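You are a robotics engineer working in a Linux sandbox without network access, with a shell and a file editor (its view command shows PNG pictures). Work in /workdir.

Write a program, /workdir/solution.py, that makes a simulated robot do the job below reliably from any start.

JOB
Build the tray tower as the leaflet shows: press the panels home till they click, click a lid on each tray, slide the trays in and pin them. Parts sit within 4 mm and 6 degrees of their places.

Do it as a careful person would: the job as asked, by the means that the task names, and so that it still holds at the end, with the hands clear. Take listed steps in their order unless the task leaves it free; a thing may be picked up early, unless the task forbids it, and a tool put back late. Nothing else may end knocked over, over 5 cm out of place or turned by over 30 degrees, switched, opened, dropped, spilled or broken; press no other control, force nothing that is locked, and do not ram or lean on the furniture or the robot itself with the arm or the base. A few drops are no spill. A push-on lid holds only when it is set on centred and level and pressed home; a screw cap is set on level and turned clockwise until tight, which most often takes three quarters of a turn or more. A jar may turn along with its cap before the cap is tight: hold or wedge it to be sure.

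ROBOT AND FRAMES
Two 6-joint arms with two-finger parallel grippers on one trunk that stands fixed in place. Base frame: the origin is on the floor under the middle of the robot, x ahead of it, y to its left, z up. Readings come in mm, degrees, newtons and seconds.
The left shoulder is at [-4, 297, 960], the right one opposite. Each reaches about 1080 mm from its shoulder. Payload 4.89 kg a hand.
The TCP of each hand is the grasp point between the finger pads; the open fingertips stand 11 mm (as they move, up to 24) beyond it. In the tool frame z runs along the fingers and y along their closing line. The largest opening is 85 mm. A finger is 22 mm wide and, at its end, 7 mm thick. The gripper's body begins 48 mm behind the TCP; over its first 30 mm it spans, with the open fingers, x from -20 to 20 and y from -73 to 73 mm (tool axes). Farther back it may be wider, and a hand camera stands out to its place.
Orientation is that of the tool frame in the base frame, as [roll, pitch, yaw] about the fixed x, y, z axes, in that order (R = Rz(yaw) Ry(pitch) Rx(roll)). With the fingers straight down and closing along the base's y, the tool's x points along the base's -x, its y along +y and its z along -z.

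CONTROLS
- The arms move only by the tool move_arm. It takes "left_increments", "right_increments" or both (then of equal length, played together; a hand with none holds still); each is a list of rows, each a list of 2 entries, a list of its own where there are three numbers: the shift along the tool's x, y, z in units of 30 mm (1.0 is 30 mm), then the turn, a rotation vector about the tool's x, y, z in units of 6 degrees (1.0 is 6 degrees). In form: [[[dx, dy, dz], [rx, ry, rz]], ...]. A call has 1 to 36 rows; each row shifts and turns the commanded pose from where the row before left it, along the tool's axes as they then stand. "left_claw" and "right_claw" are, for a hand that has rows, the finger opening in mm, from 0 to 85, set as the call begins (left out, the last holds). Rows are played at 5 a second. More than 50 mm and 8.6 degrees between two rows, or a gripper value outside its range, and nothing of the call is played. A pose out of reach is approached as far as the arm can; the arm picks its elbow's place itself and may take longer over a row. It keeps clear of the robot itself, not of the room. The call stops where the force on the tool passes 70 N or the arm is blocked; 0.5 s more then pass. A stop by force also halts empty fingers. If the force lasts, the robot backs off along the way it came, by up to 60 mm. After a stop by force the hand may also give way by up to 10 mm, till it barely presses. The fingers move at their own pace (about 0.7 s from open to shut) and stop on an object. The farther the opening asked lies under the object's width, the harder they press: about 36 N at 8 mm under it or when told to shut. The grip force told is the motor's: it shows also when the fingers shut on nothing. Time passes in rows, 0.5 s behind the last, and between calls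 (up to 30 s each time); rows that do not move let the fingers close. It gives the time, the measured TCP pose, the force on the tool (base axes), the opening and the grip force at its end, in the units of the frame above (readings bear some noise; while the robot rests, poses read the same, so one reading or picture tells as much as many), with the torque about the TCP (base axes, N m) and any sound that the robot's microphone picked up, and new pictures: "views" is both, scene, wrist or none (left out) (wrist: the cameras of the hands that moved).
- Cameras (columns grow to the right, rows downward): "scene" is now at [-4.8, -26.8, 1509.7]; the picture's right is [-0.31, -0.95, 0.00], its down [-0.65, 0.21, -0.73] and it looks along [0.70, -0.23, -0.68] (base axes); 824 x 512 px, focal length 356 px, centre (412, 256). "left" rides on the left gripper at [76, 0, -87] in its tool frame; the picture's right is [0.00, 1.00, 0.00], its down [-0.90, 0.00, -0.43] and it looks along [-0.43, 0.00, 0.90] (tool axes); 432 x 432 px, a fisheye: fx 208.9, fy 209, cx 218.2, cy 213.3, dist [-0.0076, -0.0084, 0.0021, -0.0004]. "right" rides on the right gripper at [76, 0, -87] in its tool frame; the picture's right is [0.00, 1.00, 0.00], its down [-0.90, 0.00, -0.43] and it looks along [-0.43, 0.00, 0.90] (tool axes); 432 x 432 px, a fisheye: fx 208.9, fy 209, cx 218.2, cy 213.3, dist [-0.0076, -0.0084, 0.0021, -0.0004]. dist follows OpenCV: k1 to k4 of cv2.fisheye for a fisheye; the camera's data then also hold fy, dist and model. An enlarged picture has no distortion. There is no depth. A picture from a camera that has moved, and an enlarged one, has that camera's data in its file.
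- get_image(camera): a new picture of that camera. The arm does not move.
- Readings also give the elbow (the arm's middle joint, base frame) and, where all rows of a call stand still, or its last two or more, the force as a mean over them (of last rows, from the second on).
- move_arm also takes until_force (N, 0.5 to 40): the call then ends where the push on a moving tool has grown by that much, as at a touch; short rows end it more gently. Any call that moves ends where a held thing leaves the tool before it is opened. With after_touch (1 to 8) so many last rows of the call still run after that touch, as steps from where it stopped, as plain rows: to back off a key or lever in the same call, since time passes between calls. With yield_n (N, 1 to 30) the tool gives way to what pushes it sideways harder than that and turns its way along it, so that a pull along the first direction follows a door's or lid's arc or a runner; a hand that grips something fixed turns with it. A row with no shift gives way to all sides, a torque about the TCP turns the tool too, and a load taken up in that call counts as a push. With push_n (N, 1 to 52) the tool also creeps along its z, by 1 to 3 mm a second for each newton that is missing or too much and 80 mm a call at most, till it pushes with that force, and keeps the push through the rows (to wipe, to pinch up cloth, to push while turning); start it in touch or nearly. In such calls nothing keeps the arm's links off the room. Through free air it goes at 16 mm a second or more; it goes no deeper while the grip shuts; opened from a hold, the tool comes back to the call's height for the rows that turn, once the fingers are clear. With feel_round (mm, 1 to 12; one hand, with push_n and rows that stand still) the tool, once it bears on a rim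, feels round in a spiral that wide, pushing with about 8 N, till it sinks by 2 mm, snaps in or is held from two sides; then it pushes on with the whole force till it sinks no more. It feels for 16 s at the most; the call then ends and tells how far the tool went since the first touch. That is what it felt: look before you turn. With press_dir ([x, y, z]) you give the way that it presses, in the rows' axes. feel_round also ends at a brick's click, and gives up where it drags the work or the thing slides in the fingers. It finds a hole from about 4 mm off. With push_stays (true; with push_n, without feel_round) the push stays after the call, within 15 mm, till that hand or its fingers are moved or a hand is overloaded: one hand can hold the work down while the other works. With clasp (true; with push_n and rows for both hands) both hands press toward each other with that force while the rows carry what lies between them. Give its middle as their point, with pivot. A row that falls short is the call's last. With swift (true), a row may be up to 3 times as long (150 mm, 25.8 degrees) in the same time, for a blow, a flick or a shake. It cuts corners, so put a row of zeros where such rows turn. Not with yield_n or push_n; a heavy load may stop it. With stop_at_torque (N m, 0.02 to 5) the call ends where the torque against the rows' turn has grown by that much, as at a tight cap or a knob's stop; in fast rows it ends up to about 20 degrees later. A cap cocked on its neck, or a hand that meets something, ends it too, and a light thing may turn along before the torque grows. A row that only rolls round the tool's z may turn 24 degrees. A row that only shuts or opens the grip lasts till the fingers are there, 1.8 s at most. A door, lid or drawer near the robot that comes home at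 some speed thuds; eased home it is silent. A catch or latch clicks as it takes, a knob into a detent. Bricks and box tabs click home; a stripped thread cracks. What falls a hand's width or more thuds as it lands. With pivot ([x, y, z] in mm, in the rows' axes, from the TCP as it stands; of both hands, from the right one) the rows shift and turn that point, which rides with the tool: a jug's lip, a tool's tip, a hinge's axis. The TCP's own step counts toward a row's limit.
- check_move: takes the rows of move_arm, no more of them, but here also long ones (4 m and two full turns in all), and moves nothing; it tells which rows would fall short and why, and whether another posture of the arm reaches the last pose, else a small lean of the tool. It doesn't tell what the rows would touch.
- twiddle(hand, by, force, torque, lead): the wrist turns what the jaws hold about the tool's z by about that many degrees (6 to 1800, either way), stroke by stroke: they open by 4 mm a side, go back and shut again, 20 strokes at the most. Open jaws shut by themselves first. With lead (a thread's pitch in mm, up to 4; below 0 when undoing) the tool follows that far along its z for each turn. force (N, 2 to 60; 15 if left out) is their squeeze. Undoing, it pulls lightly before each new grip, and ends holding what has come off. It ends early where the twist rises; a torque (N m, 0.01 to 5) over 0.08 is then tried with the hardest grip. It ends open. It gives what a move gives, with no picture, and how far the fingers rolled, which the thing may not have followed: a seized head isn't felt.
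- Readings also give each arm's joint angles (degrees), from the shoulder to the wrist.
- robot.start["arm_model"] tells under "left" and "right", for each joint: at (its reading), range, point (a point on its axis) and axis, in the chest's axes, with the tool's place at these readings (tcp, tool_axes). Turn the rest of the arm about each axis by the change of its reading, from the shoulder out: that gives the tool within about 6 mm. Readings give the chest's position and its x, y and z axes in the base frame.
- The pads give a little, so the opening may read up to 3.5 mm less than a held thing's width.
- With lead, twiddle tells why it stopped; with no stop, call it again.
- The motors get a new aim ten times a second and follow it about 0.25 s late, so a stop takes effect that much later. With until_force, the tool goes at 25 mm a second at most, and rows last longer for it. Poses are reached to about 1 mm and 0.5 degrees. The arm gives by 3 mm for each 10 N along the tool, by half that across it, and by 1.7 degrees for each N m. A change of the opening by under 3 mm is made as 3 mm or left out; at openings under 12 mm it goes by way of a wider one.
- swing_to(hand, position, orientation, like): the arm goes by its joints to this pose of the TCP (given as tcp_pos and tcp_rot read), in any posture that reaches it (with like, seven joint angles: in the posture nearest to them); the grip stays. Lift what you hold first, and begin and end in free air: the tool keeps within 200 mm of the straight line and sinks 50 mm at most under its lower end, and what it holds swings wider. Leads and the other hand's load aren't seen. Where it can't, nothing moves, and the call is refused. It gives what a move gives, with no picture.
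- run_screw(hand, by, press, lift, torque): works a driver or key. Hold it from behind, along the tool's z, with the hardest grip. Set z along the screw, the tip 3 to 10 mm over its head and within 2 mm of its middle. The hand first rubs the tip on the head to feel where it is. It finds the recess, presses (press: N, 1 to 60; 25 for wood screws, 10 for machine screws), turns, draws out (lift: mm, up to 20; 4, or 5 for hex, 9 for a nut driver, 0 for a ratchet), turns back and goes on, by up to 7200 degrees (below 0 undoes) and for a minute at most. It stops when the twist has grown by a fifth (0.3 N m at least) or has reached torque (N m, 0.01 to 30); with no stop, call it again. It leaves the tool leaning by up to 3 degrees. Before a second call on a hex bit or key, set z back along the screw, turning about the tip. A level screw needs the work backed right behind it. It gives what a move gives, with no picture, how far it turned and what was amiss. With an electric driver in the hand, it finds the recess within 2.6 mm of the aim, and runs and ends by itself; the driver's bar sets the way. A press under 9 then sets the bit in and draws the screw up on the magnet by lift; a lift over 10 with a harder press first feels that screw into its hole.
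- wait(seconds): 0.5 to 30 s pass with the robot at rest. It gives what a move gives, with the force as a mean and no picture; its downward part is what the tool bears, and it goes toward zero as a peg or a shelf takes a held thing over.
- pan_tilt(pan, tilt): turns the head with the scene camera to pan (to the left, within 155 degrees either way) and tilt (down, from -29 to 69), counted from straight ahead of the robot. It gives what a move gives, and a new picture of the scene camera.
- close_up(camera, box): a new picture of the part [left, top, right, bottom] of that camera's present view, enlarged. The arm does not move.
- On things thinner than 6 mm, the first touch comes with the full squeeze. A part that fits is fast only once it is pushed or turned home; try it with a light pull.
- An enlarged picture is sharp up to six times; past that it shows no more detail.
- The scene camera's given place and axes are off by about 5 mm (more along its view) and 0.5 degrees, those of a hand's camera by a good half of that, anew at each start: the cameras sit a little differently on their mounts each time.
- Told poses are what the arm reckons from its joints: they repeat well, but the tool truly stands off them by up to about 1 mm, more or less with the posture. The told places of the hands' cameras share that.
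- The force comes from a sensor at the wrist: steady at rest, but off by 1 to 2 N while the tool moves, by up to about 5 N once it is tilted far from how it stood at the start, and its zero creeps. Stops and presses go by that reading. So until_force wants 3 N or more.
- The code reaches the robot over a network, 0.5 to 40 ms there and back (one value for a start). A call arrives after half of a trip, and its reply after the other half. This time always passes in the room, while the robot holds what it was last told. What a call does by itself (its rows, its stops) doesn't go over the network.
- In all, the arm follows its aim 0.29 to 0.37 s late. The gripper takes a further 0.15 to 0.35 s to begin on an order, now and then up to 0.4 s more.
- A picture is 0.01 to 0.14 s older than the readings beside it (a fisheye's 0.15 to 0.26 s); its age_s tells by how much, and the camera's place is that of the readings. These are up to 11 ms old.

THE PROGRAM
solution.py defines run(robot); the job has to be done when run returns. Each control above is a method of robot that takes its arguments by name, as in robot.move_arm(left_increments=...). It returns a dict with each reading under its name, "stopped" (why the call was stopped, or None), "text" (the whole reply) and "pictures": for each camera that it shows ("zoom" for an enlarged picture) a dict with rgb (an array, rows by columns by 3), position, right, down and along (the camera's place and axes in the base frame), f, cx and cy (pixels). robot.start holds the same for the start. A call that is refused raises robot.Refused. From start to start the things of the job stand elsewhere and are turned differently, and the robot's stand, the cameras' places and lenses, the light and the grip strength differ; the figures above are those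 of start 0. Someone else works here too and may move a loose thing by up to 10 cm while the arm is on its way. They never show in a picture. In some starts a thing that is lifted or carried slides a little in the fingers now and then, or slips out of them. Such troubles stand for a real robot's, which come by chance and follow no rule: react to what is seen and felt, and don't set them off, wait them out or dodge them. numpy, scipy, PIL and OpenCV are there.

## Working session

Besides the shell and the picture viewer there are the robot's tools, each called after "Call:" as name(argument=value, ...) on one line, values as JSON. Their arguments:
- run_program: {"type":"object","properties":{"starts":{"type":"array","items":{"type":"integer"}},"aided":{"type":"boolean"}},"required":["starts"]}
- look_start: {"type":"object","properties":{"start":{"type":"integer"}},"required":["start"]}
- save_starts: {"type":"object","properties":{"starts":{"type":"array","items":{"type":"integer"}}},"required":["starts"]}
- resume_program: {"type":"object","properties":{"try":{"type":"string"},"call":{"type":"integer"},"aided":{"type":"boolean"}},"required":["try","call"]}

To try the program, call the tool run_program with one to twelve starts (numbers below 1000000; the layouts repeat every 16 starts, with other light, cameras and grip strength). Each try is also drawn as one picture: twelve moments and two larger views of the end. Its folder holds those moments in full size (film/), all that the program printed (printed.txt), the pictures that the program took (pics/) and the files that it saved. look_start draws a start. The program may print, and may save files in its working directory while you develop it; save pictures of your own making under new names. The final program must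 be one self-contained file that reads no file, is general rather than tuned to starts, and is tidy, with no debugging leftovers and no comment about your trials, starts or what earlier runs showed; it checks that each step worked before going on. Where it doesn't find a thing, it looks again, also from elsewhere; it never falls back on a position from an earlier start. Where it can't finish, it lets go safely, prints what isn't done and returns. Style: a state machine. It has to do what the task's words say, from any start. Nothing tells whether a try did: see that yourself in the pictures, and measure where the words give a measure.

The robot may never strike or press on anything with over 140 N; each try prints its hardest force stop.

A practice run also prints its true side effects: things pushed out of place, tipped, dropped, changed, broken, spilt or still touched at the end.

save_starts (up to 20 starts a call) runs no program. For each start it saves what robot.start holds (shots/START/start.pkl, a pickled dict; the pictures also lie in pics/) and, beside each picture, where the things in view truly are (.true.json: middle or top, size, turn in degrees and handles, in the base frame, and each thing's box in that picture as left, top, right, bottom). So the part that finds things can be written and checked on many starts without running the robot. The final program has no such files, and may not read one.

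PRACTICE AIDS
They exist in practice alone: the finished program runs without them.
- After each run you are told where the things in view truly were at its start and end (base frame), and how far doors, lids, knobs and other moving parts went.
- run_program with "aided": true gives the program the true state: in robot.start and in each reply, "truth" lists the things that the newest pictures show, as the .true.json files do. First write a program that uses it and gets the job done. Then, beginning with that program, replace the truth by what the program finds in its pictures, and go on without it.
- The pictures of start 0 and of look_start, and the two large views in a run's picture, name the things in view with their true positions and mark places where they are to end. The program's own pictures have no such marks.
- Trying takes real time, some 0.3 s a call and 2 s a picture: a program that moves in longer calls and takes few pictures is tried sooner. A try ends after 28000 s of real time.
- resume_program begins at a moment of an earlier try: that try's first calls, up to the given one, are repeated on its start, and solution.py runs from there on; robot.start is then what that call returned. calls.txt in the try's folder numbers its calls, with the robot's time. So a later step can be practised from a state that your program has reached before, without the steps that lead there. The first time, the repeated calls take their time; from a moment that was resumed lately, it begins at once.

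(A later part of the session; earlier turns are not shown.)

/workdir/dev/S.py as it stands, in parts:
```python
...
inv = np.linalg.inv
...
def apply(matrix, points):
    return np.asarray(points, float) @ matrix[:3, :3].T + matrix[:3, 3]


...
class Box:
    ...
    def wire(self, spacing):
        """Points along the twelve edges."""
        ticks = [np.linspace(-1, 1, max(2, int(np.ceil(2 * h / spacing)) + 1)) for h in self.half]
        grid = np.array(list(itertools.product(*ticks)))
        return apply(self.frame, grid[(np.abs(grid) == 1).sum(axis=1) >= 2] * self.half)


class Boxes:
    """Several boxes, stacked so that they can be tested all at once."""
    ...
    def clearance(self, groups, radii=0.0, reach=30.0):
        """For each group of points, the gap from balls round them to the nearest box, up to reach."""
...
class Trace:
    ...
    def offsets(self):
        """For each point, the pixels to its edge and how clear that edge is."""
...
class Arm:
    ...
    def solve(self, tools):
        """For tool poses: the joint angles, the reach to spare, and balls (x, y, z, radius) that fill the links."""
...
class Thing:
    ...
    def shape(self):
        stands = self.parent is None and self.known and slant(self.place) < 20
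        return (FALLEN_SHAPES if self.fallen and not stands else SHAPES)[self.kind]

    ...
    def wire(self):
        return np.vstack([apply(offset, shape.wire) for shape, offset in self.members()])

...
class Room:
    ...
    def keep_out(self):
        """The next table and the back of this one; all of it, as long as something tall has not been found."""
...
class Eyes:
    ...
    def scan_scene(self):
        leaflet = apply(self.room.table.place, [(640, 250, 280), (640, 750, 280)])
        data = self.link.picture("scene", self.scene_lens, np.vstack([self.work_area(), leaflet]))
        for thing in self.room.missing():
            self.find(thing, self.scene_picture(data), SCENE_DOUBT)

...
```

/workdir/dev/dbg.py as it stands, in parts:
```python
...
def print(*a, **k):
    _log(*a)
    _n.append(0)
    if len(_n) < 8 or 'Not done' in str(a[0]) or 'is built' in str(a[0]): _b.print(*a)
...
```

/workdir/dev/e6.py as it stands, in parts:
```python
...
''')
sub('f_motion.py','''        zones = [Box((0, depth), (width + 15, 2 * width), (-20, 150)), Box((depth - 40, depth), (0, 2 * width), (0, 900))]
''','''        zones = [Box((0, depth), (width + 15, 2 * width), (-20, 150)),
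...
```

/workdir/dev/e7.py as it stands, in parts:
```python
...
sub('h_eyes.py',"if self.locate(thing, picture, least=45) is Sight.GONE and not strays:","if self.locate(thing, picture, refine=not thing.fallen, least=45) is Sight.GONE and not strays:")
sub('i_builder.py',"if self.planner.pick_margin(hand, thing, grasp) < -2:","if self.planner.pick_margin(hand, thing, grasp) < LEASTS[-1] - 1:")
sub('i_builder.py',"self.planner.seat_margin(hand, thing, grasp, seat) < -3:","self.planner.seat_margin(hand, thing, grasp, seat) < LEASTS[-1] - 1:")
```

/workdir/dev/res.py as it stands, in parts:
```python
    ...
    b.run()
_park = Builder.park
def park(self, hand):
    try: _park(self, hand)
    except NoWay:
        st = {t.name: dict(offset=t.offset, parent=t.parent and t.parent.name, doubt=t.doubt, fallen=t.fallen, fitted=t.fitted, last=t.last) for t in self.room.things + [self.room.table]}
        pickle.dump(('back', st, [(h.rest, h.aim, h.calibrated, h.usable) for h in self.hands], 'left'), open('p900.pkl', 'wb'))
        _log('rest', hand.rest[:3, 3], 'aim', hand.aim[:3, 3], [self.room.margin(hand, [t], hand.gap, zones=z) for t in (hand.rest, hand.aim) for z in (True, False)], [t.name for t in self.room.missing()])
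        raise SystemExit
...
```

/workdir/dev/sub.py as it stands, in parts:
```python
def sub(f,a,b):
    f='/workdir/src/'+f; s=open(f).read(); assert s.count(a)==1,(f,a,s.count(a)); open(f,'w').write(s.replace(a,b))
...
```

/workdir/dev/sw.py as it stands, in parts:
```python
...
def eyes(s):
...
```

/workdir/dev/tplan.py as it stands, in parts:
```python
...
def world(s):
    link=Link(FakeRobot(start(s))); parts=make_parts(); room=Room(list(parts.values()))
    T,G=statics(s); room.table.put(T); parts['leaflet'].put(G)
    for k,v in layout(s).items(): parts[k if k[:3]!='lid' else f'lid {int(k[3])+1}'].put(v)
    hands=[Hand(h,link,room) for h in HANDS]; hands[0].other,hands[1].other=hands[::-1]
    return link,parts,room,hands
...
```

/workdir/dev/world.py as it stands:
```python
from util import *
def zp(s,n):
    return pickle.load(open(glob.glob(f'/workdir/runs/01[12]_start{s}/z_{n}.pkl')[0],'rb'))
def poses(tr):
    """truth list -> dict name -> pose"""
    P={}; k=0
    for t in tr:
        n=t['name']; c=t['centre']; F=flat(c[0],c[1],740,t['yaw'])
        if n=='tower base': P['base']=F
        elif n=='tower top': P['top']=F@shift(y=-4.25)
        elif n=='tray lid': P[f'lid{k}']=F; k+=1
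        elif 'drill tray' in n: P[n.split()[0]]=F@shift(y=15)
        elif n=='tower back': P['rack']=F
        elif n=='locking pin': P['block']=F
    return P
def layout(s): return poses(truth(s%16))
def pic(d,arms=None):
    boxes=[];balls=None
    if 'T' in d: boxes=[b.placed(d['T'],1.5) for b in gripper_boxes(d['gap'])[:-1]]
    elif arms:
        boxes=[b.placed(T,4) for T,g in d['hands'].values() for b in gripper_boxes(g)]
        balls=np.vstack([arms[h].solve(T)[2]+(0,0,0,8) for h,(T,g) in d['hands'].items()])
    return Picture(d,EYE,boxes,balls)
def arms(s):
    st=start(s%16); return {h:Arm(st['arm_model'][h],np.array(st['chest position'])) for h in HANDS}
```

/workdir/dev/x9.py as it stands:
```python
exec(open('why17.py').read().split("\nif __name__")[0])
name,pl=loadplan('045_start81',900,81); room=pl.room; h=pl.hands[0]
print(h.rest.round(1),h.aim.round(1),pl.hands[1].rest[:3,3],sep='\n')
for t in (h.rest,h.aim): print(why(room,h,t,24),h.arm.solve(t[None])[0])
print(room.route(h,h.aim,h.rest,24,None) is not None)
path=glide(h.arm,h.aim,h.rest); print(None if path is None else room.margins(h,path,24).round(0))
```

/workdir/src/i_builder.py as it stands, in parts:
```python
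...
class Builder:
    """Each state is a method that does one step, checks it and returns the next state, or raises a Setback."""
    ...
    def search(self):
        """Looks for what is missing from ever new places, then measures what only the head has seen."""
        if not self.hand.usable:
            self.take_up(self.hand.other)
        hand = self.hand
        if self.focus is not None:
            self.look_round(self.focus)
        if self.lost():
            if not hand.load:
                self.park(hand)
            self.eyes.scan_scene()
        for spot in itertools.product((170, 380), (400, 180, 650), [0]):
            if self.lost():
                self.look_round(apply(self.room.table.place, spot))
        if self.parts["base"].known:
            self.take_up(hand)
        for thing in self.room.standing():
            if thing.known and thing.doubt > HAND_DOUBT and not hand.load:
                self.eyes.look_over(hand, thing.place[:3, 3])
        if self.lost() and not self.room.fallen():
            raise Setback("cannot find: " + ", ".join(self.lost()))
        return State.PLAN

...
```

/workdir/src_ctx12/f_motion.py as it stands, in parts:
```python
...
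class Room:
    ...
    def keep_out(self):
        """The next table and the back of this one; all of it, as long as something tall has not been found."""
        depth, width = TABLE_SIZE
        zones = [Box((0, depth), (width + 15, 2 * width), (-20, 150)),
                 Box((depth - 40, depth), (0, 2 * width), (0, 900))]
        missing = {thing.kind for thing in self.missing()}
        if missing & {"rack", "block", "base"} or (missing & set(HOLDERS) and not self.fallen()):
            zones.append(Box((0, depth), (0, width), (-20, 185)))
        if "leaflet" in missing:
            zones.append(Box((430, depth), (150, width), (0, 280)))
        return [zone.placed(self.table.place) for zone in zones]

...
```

```bash
cd /workdir/dev && cat why17.py | head -60; cat >> x9.py <<'E'
B=h.arm.solve(h.rest[None])[2]
for z in room.keep_out():
    bx=Boxes([z]); print(z.half,[round(float(bx.clearance(B[:,i:i+1,:3],B[0,i:i+1,3]+12)[0])) for i in range(B.shape[1])])
print(apply(inv(room.table.place),h.foot), apply(inv(room.table.place),h.rest[:3,3]))
E
python3 x9.py | tail -5
```

```text
exec(open('tplan.py').read().split("if __name__")[0])
def loadplan(run,n,s):
    name,st,hs,fav=pickle.load(open(f'/workdir/runs/{run}/p{n:03d}.pkl','rb'))
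    link=Link(FakeRobot(start(s%16))); parts=make_parts(); room=Room(list(parts.values()))
    hands=[Hand(h,link,room) for h in HANDS]; hands[0].other,hands[1].other=hands[::-1]
    allp=dict(parts,table=room.table)
    for k,v in st.items():
        t=allp[k]; t.put(v['offset'],allp.get(v['parent'])); t.doubt,t.fallen,t.fitted,t.last=v['doubt'],v['fallen'],v['fitted'],v['last']
    for h,(r,a,c,u) in zip(hands,hs): h.rests_at(r); h.aim=a; h.calibrated=c; h.usable=u
    pl=Planner(room,parts,hands); pl.favourite=[h for h in hands if h.name==fav][0]
    return name,pl
if __name__=='__main__':
    run=sys.argv[1]; name,pl=loadplan(run,int(sys.argv[2]),int(run.split('start')[1])); room=pl.room
    for t in room.fallen():
        print(t.name,apply(inv(room.table.place),t.middle),(inv(room.table.place)@t.place)[:3,:3].round(2).tolist())
        for h in pl.hands:
            print(h.name,' '.join(f'w{g.width}l{g.lean}{"t" if g.tipped is not None else ""}:{why(room,h,t.place@g.tool,g.opening,beside=room.things,skip=t)}/{pl.pick_margin(h,t,g):.0f}' for g in sorted(grasps_of(t),key=lambda g:-pl.pick_margin(h,t,g))[:9]))
    t0=time.time(); m=pl.next_move(name); print(m and describe(m,pl),time.time()-t0)
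 112. 109.]
[395. 409.  85.] [30, 30, 30, 30, 30, 30, 30, 30, 30, 30, 30, 30, 30, 30, 30, 30, 30, 30, 30, 30, 30, 30, 30, 30, 30, 30, 30, 30, 30, 30, 30, 30, 30, 30, 30]
[ 20. 833. 450.] [30, 30, 30, 30, 30, 30, 30, 30, 30, 30, 30, 30, 30, 30, 30, 30, 30, 30, 30, 30, 30, 30, 30, 30, 30, 30, 30, 30, 30, 30, 30, 30, 30, 30, 30]
[395.  416.5 102.5] [8, 30, 30, 30, 30, 30, 30, 30, 30, 30, 30, 30, 30, 30, 30, 30, 30, 30, 30, 30, 30, 30, 30, 30, 30, 30, 30, 30, 30, 30, 30, 30, 30, 30, 30]
[-207.19  801.98  220.22] [ -39.62 1142.96  440.07]
```

```bash
cd /workdir/dev && cat tplan.py | head -70
```

```text
from world import *
class FakeRobot:
    Refused=RuntimeError
    def __init__(s,st): s.start=st
def statics(s):
    import os
    fn=f'/workdir/dev/stat{s}.pkl'
    if os.path.exists(fn): return pickle.load(open(fn,'rb'))
    d=zp(s+16,'zoom'); p=pic(d,arms(s)); L=layout(s); A=[];B=[]
    for n in (*TRAYS,'base','top'):
        f=Fit([(SHAPES[n],EYE)],L[n],p,(30,30,8,.1,.1,4))
        if f.quality>.6: A.append(L[n][:3,3]); B.append(p.project(f.place[:3,3]))
    def res(x):
        p.frame=p.told@from_twist(x); return np.r_[(p.project(np.array(A))-B).ravel(),x/[5,5,12,.5,.5,.5]*.5]
    res(least_squares(res,np.zeros(6)).x)
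    T=Fit([(SHAPES['table'],EYE)],d['table'],p,(25,25,.1,.1,.1,2)).place
    bl=[b.placed(v,2) for k,v in L.items() for b in SHAPES[k.rstrip('0123')].boxes]+[b.placed(L['rack']@IN_HOLDER[n],4) for n in PANELS for b in SHAPES[n].boxes]
    G=Finder(p,T,bl).find([(SHAPES['leaflet'],EYE)],swing=35)
    if G is None: print('no leaflet',s); G=T@flat(455,480,0,0)
    pickle.dump((T,G),open(fn,'wb')); return T,G
def world(s):
    link=Link(FakeRobot(start(s))); parts=make_parts(); room=Room(list(parts.values()))
    T,G=statics(s); room.table.put(T); parts['leaflet'].put(G)
    for k,v in layout(s).items(): parts[k if k[:3]!='lid' else f'lid {int(k[3])+1}'].put(v)
    hands=[Hand(h,link,room) for h in HANDS]; hands[0].other,hands[1].other=hands[::-1]
    return link,parts,room,hands
def describe(m,pl):
    t=m.thing.place@m.grasp.tool; lean=np.degrees(np.arcsin(-m.grasp.tool[2,0]))
    where=m.seat.parent.name if m.seat.parent else 'TABLE(%.0f,%.0f)'%(np.linalg.norm(m.seat.offset[:2,3]-m.thing.place[:2,3]),wrap(heading(m.seat.offset)-heading(m.thing.place)))
    return f"{m.thing.name}>{where} {m.hand.name[0]} w{m.grasp.width} l{lean:.0f} m{min(pl.pick_margin(m.hand,m.thing,m.grasp),99):.0f}/{min(pl.seat_margin(m.hand,m.thing,m.grasp,m.seat),99):.0f}"
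def why(room,hand,tool,gap,load=None,beside=(),skip=None):
    j,sp,b=hand.arm.solve(tool[None]); lo,hi=hand.arm.limits.T; ot=apply(inv(room.table.place),b[0,:,:3]); r=b[0,:,3]
    t=dict(joint=3*np.minimum(j-lo-4,hi-j-4).min(),reach=sp[0]-7,swing=3*(62-abs(j[0,4]-90)),wall=(ot[:,1]-r-7).min(),tab=(ot[:,2]-r-12).min())
    if min(t.values())>-25:
        t['bare']=room.margin(hand,[tool],gap,load,ignore=room.things)
        for x in room.things:
            m=room.margin(hand,[tool],gap,load,ignore=[y for y in room.things if y is not x],beside=beside)
            if m<t['bare'] and x is not skip: t[x.name]=m
    k=min(t,key=t.get); return f'{k}{t[k]:.0f}'
def explain(pl,name):
    t=pl.parts[name]; room=pl.room
    if name in TRAYS and not t.children: t=[x for x in room.standing() if x.kind=='lid'][0]
    name=t.name; print(name,'open',pl.stands_well(pl.base,0),'at',apply(inv(room.table.place),t.place[:3,3]),heading(inv(room.table.place)@t.place))
    for h in pl.hands:
        print(h.name,' '.join(f'w{g.width}l{g.lean}:{why(room,h,t.place@g.tool,g.opening,beside=t.family(),skip=t)}' for g in grasps_of(t) if g.lean in (0,20,40,-20,-40) and (h is pl.favourite)))
if __name__=='__main__':
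  for s in map(int,sys.argv[1:]):
    link,parts,room,hands=world(s); T=room.table.place
    for h,out,off,z in ((hands[0],380,55 if heading(T)>20 else 30,1200),(hands[1],380,8,1200)):
        P=flat(h.foot[0],h.foot[1],z,heading(T)+off)@shift(x=out); y=apply(inv(T),P[:3,3])[1]; P=T@shift(y=max(0,230-y))@inv(T)@P
        h.rests_at(shift(*P[:3,3])@pointing(heading(T))); h.aim=h.rest
    pl=Planner(room,parts,hands); pl.favourite=min(hands,key=lambda h:np.linalg.norm(h.foot-apply(T,(200,330,0)))); pl.favourite.calibrated=True; out=[]; t0=time.time()
    for name in (*PANELS,'top',*TRAYS,'pin'):
        for k in range(6):
            t1=time.time(); m=pl.next_move(name)
            if m is None: explain(pl,name); out.append(f'{name} NONE!!!'); parts[name].put(IN_TOWER[name],parts['base']); parts[name].fitted=True; break
            ok=room.route(m.hand,m.hand.aim,shift(z=HOVER)@m.thing.place@m.grasp.tool,m.grasp.opening,None)
            out.append(describe(m,pl)+('' if ok else ' NOWAY!!!')+(f' [{time.time()-t1:.0f}s]' if time.time()-t1>3 else ''))
            m.thing.put(m.seat.offset,m.seat.parent); pl.favourite=m.hand; m.hand.calibrated=True; m.hand.other.aim=m.hand.other.rest; m.hand.aim=m.seat.place(m.seat.way_out)@m.grasp.tool
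            if m.seat.parent is parts['base']: m.thing.fitted=True; break
    print(s,f'{time.time()-t0:.0f}s','; '.join(out),flush=True)
```

```bash
cd /workdir/dev && cat > x10.py <<'E'
exec(open('tplan.py').read().split("if __name__")[0])
for s in range(16):
    link,parts,room,hands=world(s); T=inv(room.table.place)
    xs=[apply(T@parts[n].place,parts[n].wire())[:,0].min() for n in ('rack','block','base')]
    print(s,[apply(T,h.foot).round() for h in hands],np.round(xs),hands[0].arm.offsets.round())
E
python3 x10.py
```

```text
0 [array([-485., 1066.,  218.]), array([-488.,  226.,  219.])] [245. 109. 111.] [138.   7. 134.]
1 [array([-208.,  795.,  222.]), array([-802.,  202.,  222.])] [233.  65. 184.] [138.   7. 134.]
2 [array([-435., 1014.,  220.]), array([-435.,  174.,  221.])] [209.  42. 190.] [138.   7. 134.]
3 [array([-436., 1212.,  219.]), array([-437.,  372.,  219.])] [253. 152. 165.] [138.   7. 134.]
4 [array([-434., 1066.,  219.]), array([-438.,  226.,  220.])] [250. 122. 164.] [138.   7. 134.]
5 [array([-488., 1012.,  221.]), array([-487.,  172.,  221.])] [266.  26. 170.] [138.   7. 134.]
6 [array([-483., 1116.,  218.]), array([-487.,  276.,  220.])] [258. 105. 181.] [138.   7. 134.]
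7 [array([-433., 1014.,  219.]), array([-436.,  174.,  221.])] [226. 133. 168.] [138.   7. 134.]
8 [array([-437., 1012.,  219.]), array([-436.,  172.,  221.])] [282.  85. 243.] [138.   7. 134.]
9 [array([-434., 1013.,  218.]), array([-434.,  173.,  221.])] [219.  79. 242.] [138.   7. 134.]
10 [array([-435., 1013.,  220.]), array([-438.,  173.,  220.])] [241. 135. 248.] [138.   7. 134.]
11 [array([-435., 1113.,  218.]), array([-437.,  273.,  219.])] [242.  86. 184.] [138.   7. 134.]
12 [array([-484., 1017.,  220.]), array([-487.,  177.,  221.])] [235. 119. 147.] [138.   7. 134.]
13 [array([-439., 1111.,  220.]), array([-437.,  271.,  220.])] [264. 113. 137.] [138.   7. 134.]
14 [array([-434., 1065.,  220.]), array([-435.,  225.,  221.])] [232. 113. 108.] [138.   7. 134.]
15 [array([-256.,  799.,  220.]), array([-850.,  206.,  222.])] [244.  49. 210.] [138.   7. 134.]
```

```bash
cd /workdir/dev && python3 - <<'E'
from sub import *
sub('f_motion.py','zones.append(Box((0, depth), (0, width), (-20, 185)))','zones.append(Box((30, depth), (0, width), (-20, 185)))')
sub('i_builder.py','''            if not hand.load:
                self.park(hand)
            self.eyes.scan_scene()''','''            if not hand.load:
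                with suppress(NoWay):
                    self.park(hand)
            self.eyes.scan_scene()''')
s=open('res.py').read(); open('res.py','w').write(s[:s.index('_park = Builder.park')])
E
cd .. && ./build.sh dev/dbg.py dev/res.py && cd dev && python3 x9.py | tail -8 | cut -c1-200
```

```text
bare30 [[ 6.4  39.58 58.78 97.84 90.07 -9.98]]
True
[ 86.  99.  99.  99.  99.  99. 100. 101. 102. 103. 105.  97.  84.  69.  51.  29.   3. -28. -56. -63. -55. -53. -25.  12.  46.  74.  95. 113. 127. 125. 121. 117. 114.
 112. 109.]
[395. 409.  85.] [30, 30, 30, 30, 30, 30, 30, 30, 30, 30, 30, 30, 30, 30, 30, 30, 30, 30, 30, 30, 30, 30, 30, 30, 30, 30, 30, 30, 30, 30, 30, 30, 30, 30, 30]
[ 20. 833. 450.] [30, 30, 30, 30, 30, 30, 30, 30, 30, 30, 30, 30, 30, 30, 30, 30, 30, 30, 30, 30, 30, 30, 30, 30, 30, 30, 30, 30, 30, 30, 30, 30, 30, 30, 30]
[380.  416.5 102.5] [30, 30, 30, 30, 30, 30, 30, 30, 30, 30, 30, 30, 30, 30, 30, 30, 30, 30, 30, 30, 30, 30, 30, 30, 30, 30, 30, 30, 30, 30, 30, 30, 30, 30, 30]
[-207.19  801.98  220.22] [ -39.62 1142.96  440.07]
```

Call:
resume_program(try="035_start81", call=37)

```text
start 81: the program ran to its end; ended at 417 s after 149 calls; force stops 0; side effects: none; picture: runs/046_start81/film.png
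truly, at the start (base frame, mm): tower base middle [639.0, 518.0, 749.0], turned -39.0 degrees; green drill tray middle [752.0, 204.0, 747.0], turned -53.0 degrees; yellow drill tray middle [606.0, 316.0, 747.0], turned 149.0 degrees; red drill tray middle [786.0, 77.0, 747.0], turned -31.0 degrees; blue drill tray middle [698.0, 286.0, 747.0], turned -41.0 degrees; locking pin middle [349.0, 574.0, 815.0], turned -17.0 degrees; teal tower side middle [447.0, 773.0, 822.0], turned -53.0 degrees; tower back middle [496.0, 707.0, 822.0], turned -53.0 degrees; purple tower side middle [546.0, 641.0, 822.0], turned -53.0 degrees; tower top middle [459.0, 407.0, 754.0], turned -49.0 degrees; tray lid middle [894.0, 333.0, 747.0], turned -29.0 degrees; tray lid middle [738.0, 452.0, 747.0], turned -38.0 degrees; tray lid middle [980.0, 287.0, 747.0], turned 138.0 degrees; tray lid middle [807.0, 398.0, 747.0], turned -49.0 degrees; pin block middle [349.0, 574.0, 762.0], turned -17.0 degrees; panel rack middle [496.0, 707.0, 749.0], turned -53.0 degrees
truly, at the end (base frame, mm): tower base middle [640.0, 522.0, 749.0], turned -39.0 degrees; green drill tray middle [752.0, 204.0, 747.0], turned -53.0 degrees; yellow drill tray middle [606.0, 316.0, 747.0], turned 149.0 degrees; red drill tray middle [786.0, 77.0, 747.0], turned -31.0 degrees; blue drill tray middle [698.0, 286.0, 747.0], turned -41.0 degrees; locking pin middle [349.0, 574.0, 815.0], turned -17.0 degrees; teal tower side middle [447.0, 773.0, 822.0], turned -53.0 degrees; tower back middle [677.0, 567.0, 822.0], turned -39.0 degrees; purple tower side middle [546.0, 641.0, 822.0], turned -53.0 degrees; tower top middle [459.0, 407.0, 754.0], turned -49.0 degrees; tray lid middle [894.0, 333.0, 747.0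], turned -29.0 degrees; tray lid middle [738.0, 452.0, 747.0], turned -38.0 degrees; tray lid middle [980.0, 287.0, 747.0], turned 138.0 degrees; tray lid middle [819.0, 382.0, 747.0], turned -80.0 degrees
search: cannot find: back
pick: the back does not come up
The tray tower is built and pinned.
```

```bash
cd /workdir && grep -v "locate\|lag\|find " runs/046_start81/log.txt | cut -c1-190 | head -90
```

```text
at [691.1 568.5 988.5]
   -- SURVEY 96.50 
   table 0.93 0.90 
   table 1.00 0.95 
   table 0.99 0.97 
   -- SEARCH 107.40 
   cal 1.00 1.00 348 #1.0
   cal 0.98 0.99 442 #2.0
   cal 1.00 1.00 403 #3.0
   cal 1.00 1.00 442 #4.0
   cal 1.00 0.98 387 #5.0
   calibrated left [-0.32  0.39 -4.44  0.26  0.1   0.13 -0.46 -3.27 -0.07 -0.05] 2.04 
   holder back 0.00 0.12 138 [ 0.03 -0.03 -0.   -0.    0.   -0.01] #6.0
   holder purple 0.40 0.74 140 [-0.8   1.48 -0.3   0.35 -4.52  0.34] #6.1
   holder teal 0.45 0.61 175 [-0.09 -0.03  0.1  -0.28 -4.86  0.01] #6.2
   holder pin 0.97 0.97 35 [-0.38 -0.09  0.15 -0.01 -0.02  0.  ] #6.3
search: cannot find: back
   
   -- RECOVER 148.80 
   -- SEARCH 148.80 
   holder pin 0.90 0.93 69 [-0.06  0.17  0.17 -0.02 -0.01  0.  ] #9.0
   anyhow back [(np.float64(0.91), 415, 1), (np.float64(0.91), 415, 13), (np.float64(0.91), 415, 14), (np.float64(0.9), 415, 2), (np.float64(0.79), 413, 15)] 
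   hunt back (np.float64(0.908433734939759), 415, array([802.62, 468.8 , 772.22]), np.float64(89.77784716870465)) #10.0
   anyhow back [(np.float64(0.97), 519, 0), (np.float64(0.97), 519, 3), (np.float64(0.73), 506, 1), (np.float64(0.73), 506, 2)] 
   examine back 3 (np.float64(0.9710982658959537), 519, array([801.23, 469.24, 774.43]), np.float64(90.07557063435026)) #11.0
   holder pin 0.96 0.99 68 [-0.03  0.23  0.26 -0.02  0.    0.  ] #12.0
   -- PLAN 210.10 
   move back None left (90, 6.0, 23.0, 8.0, True, (0, 0, 10), array([[  0.64,   0.77,   0.  ,  24.97],
       [ -0.77,   0.64,  -0.  , -14.44],
       [ -0.  ,   0.  ,   1.  ,   0.  ],
       [  0.  ,   0.  ,   0.  ,   1.  ]])) 30.00 11.99 
   -- PICK 210.10 
   grip 6.00 [ 0.3  0.2 -0.6] 
     * move_arm stopped in row 8 (left hand): the held thing left the tool; the commanded pose is now the measured one []
pick: the back does not come up
   
   -- RECOVER 228.90 
   -- SEARCH 232.70 
   holder purple 0.97 0.97 113 [-1.53 -0.05 -0.12 -0.03 -0.06 -0.73] #15.0
   holder teal 1.00 1.00 9 [-0.01 -0.43 -0.    0.   -0.   -0.02] #15.1
   rehome back 0.00 0.00 0 [ 0.  0.  0. -0.  0.  0.] #15.2
   holder purple 1.00 1.00 103 [-1.45  0.12 -0.02  0.01 -0.04 -0.22] #16.0
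   holder teal 0.00 0.00 0 [ 0. -0.  0. -0.  0.  0.] #16.1
   rehome back 0.00 0.00 0 [ 0. -0.  0. -0.  0. -0.] #16.2
   holder purple 0.94 0.86 101 [-0.31  0.52 -0.3  -0.02 -0.01  0.11] #17.0
   holder teal 0.90 0.81 49 [ 0.05  1.45 -0.39 -0.1   0.01  0.07] #17.1
   rehome back 0.00 0.14 25 [-0.   -0.02 -0.05  0.   -0.   -0.  ] #17.2
   anyhow back [(np.float64(0.93), 518, 0), (np.float64(0.93), 518, 3), (np.float64(0.93), 517, 4), (np.float64(0.93), 517, 7), (np.float64(0.93), 517, 9)] 
   hunt back (np.float64(0.9303675048355899), 517, array([804.32, 466.21, 773.23]), np.float64(89.68984461827712)) #16.3
   anyhow back [(np.float64(0.96), 511, 0), (np.float64(0.96), 511, 3), (np.float64(0.79), 507, 1), (np.float64(0.79), 507, 2)] 
   examine back 3 (np.float64(0.9608610567514677), 511, array([804.55, 466.26, 774.37]), np.float64(89.9581603133995)) #18.0
   holder purple 0.93 0.94 117 [-1.27 -0.22 -0.26 -0.11 -0.05 -0.95] #19.0
   holder teal 0.97 0.96 63 [-0.08  0.17  0.06  0.   -0.01 -0.01] #19.1
   -- PLAN 276.20 
   move back None left (90, 6.0, 23.0, 8.0, True, (0, 0, 10), array([[  0.64,   0.77,   0.  ,  24.97],
       [ -0.77,   0.64,  -0.  , -14.44],
       [ -0.  ,   0.  ,   1.  ,   0.  ],
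       [  0.  ,   0.  ,   0.  ,   1.  ]])) 30.00 30.00 
   -- PICK 276.20 
   grip 6.00 [ 0.3 -0.3 -0.2] 
   lift 6.00 [ 0.6 -0.3 -1.1] 
   -- CARRY 293.20 
   load back slid [ 0.16 -0.97 -0.15 -0.06 -1.17  0.01] 0.85 0.90 0.88 124 #22.0
   load back firm [-0.2   0.56  0.89 -0.06  1.03  0.19] 0.85 0.85 0.85 117 #23.0
   -- LAY 298.70 
   down [-0.29  0.13 15.24] [0.4 0.5 0.4] 
   down [-0.49  0.33 10.84] [0.5 0.5 0.3] 
   down [-0.49  0.13  6.04] [1.3 0.1 0.7] 
   down [-0.89 -0.17  1.94] [0.4 0.6 0.1] 
   down [-0.79 -0.17 -0.46] [ 0.3  0.5 -0.1] 
   down [-0.83 -0.14 -0.68] [0.  0.3 1.8] 
   down [-1.36 -0.4  -1.17] [-0.6 -0.9  4.1] 
   -- RELEASE 314.10 
   -- CHECK 318.30 
   -- RECOVER 318.30 
   -- SEARCH 321.90 
   holder purple 0.95 0.95 147 [-1.25  0.41 -0.89 -0.05  0.06  0.3 ] #24.0
   holder teal 0.94 0.92 141 [-1.36  0.34 -0.19 -0.01 -0.08  0.59] #24.1
   rehome back 0.20 0.50 114 [-0.08 -0.14 -0.15  0.88 -3.26  0.02] #24.2
   holder purple 0.96 0.95 151 [-0.89  0.52 -0.47 -0.04  0.04  0.47] #25.0
   holder teal 0.96 0.95 139 [-1.31  0.51  0.1  -0.08 -0.07  0.92] #25.1
   rehome back 0.04 0.25 127 [-0.7   0.31  0.02  1.34 -7.14 -0.33] #25.2
   holder purple 0.95 0.95 112 [-0.56  0.51  0.12 -0.12 -0.01  0.39] #26.0
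   holder teal 0.91 0.90 11 [-0.    0.49 -0.   -0.02 -0.    0.02] #26.1
   rehome back 0.00 0.00 0 [0. 0. 0. 0. 0. 0.] #26.2
   holder pin 0.88 0.87 69 [-0.31  0.3   0.44 -0.03 -0.02 -0.  ] #26.3
   holder purple 0.74 0.73 139 [ 0.74 -0.66 -0.99  0.01  0.02  0.38] #27.0
   holder teal 0.94 0.94 33 [ 0.32  0.09 -0.15  0.   -0.    0.19] #27.1
   rehome back 0.07 0.07 147 [-0.35 -0.    0.16  0.   -0.04  0.02] #27.2
   holder pin 0.80 0.80 51 [-0.21  0.02  0.26 -0.02 -0.01 -0.  ] #27.3
```

View /workdir/runs/046_start81/film.png

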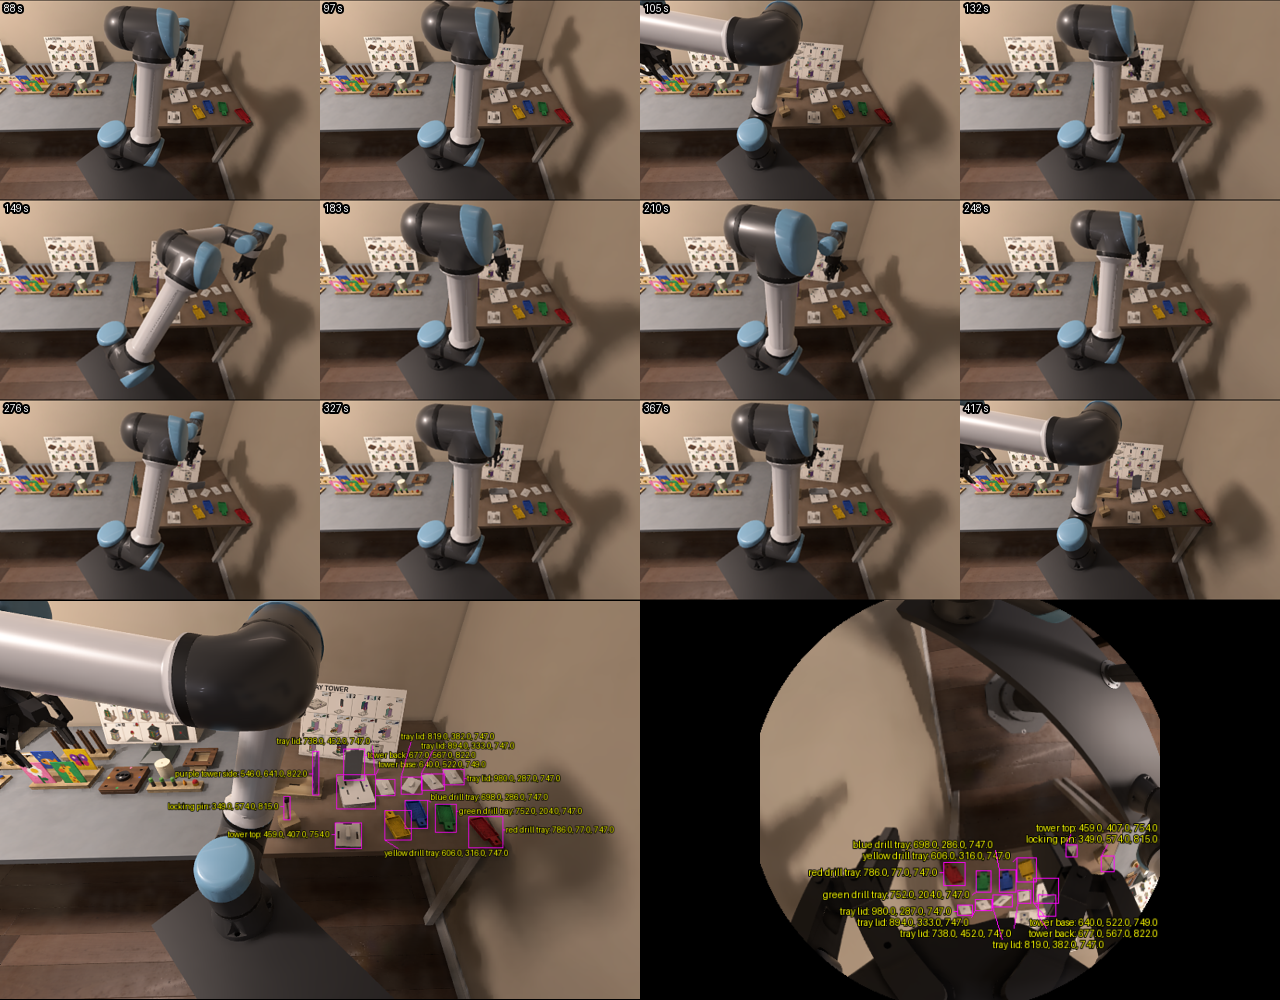

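```bash
cd /workdir && grep -v "locate\|lag\|find \|holder\|rehome" runs/046_start81/log.txt | cut -c1-170 | tail -n +58 | head -50; cat dev/final.py
```

```text
   -- RECOVER 318.30 
   -- SEARCH 321.90 
   anyhow back [(np.float64(0.86), 425, 0), (np.float64(0.86), 425, 3), (np.float64(0.86), 417, 10), (np.float64(0.85), 416, 9), (np.float64(0.85), 375, 4)] 
   hunt back (np.float64(0.8588235294117647), 425, array([670.54, 533.03, 759.52]), np.float64(89.89245237888787)) #25.3
   anyhow back [(np.float64(0.9), 502, 0), (np.float64(0.9), 502, 3), (np.float64(0.66), 444, 1), (np.float64(0.66), 444, 2)] 
   examine back 3 (np.float64(0.898406374501992), 502, array([670.85, 533.55, 760.92]), np.float64(90.15161788398622)) #28.0
   -- PLAN 367.40 
   move back base left (35, 68, 82, 0.0, False, array([-9.88,  0.  , 14.6 ]), None) 13.36 23.94 
   -- PICK 367.40 
   grip 68.00 [4.  0.8 1.9] 
   lift 68.00 [ 3.4  2.2 -1.7] 
   -- CARRY 383.60 
   load back firm [ 0.26  0.    1.04 -0.28  0.09  0.21] 0.71 0.71 0.74 170 #32.0
   load back firm [ 0.96 -0.56  0.5  -0.27 -0.26  0.32] 0.79 0.79 0.84 166 #33.0
   load back firm [ 0.13 -0.3   0.25  0.02 -0.2   0.01] 0.64 0.64 0.74 170 #34.0
   -- PRESS 394.20 
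   down [-0.24  0.01 10.25] [ 0.4 -0.5  0.2] 
   down [-0.19 -0.41  6.18] [ 0.2 -0.4  0.4] 
   press [-0.19 -0.41  6.18] [ 0.1 -1.   0.5] 68.00 
   press [-0.43 -0.4   2.15] [ 0.3 -0.8  0.6] 68.00 
   press [-0.21 -0.35  0.45] [-0.6 -1.5  4.1] 68.00 
     * move_arm None ['heard: snap']
   home [-0.31 -0.68 -0.66] [-2.  -2.3  8.8] 
   -- RELEASE 402.60 
   -- CHECK 407.00 
   -- PLAN 407.00 
   -- FINISH 407.00 
The tray tower is built and pinned.
"""final.py [out]: src without the debug calls"""
import ast,glob,sys,re,collections
src=''.join(open(f).read() for f in sorted(glob.glob('/workdir/src/*.py')))
lines=src.split('\n'); drop=set()
for n in ast.walk(ast.parse(src)):
    if isinstance(n,ast.Expr) and isinstance(n.value,ast.Call) and getattr(n.value.func,'id','')=='debug':
        drop|=set(range(n.lineno-1,n.end_lineno))
text='\n'.join(l for i,l in enumerate(lines) if i not in drop)
open(sys.argv[1] if len(sys.argv)>1 else '/workdir/solution.py','w').write(text)
tree=ast.parse(text)
for i,l in enumerate(text.split('\n')):
    if len(l)>120: print('long',len(l),l.strip()[:60])
words=collections.Counter(re.findall(r'[A-Za-z_]\w*',text))
print('once:',sorted({x for n in ast.walk(tree) for x in [getattr(n,'name',None) or (isinstance(n,ast.Name) and isinstance(n.ctx,ast.Store) and n.id) or (isinstance(n,ast.Attribute) and isinstance(n.ctx,ast.Store) and n.attr)] if x and words[x]==1}))
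for f in ast.walk(tree):
    if isinstance(f,ast.FunctionDef):
        st={n.id for n in ast.walk(f) if isinstance(n,ast.Name) and isinstance(n.ctx,ast.Store)}|{a.arg for a in f.args.args}
        ld={n.id for n in ast.walk(f) if isinstance(n,ast.Name) and isinstance(n.ctx,ast.Load)}
        if st-ld-{'_','self'}: print('unused in',f.name,st-ld-{'_','self'})
import builtins
glob_={n.id for n in ast.walk(tree) if isinstance(n,ast.Name) and isinstance(n.ctx,ast.Store)}|{getattr(n,'name',None) for n in ast.walk(tree)}|{n.asname for n in ast.walk(tree) if isinstance(n,ast.alias)}|{n.arg for n in ast.walk(tree) if isinstance(n,ast.arg)}|set(dir(builtins))
print('undefined:',{n.id for n in ast.walk(tree) if isinstance(n,ast.Name)}-glob_, len(text.split('\n')),'lines')
```

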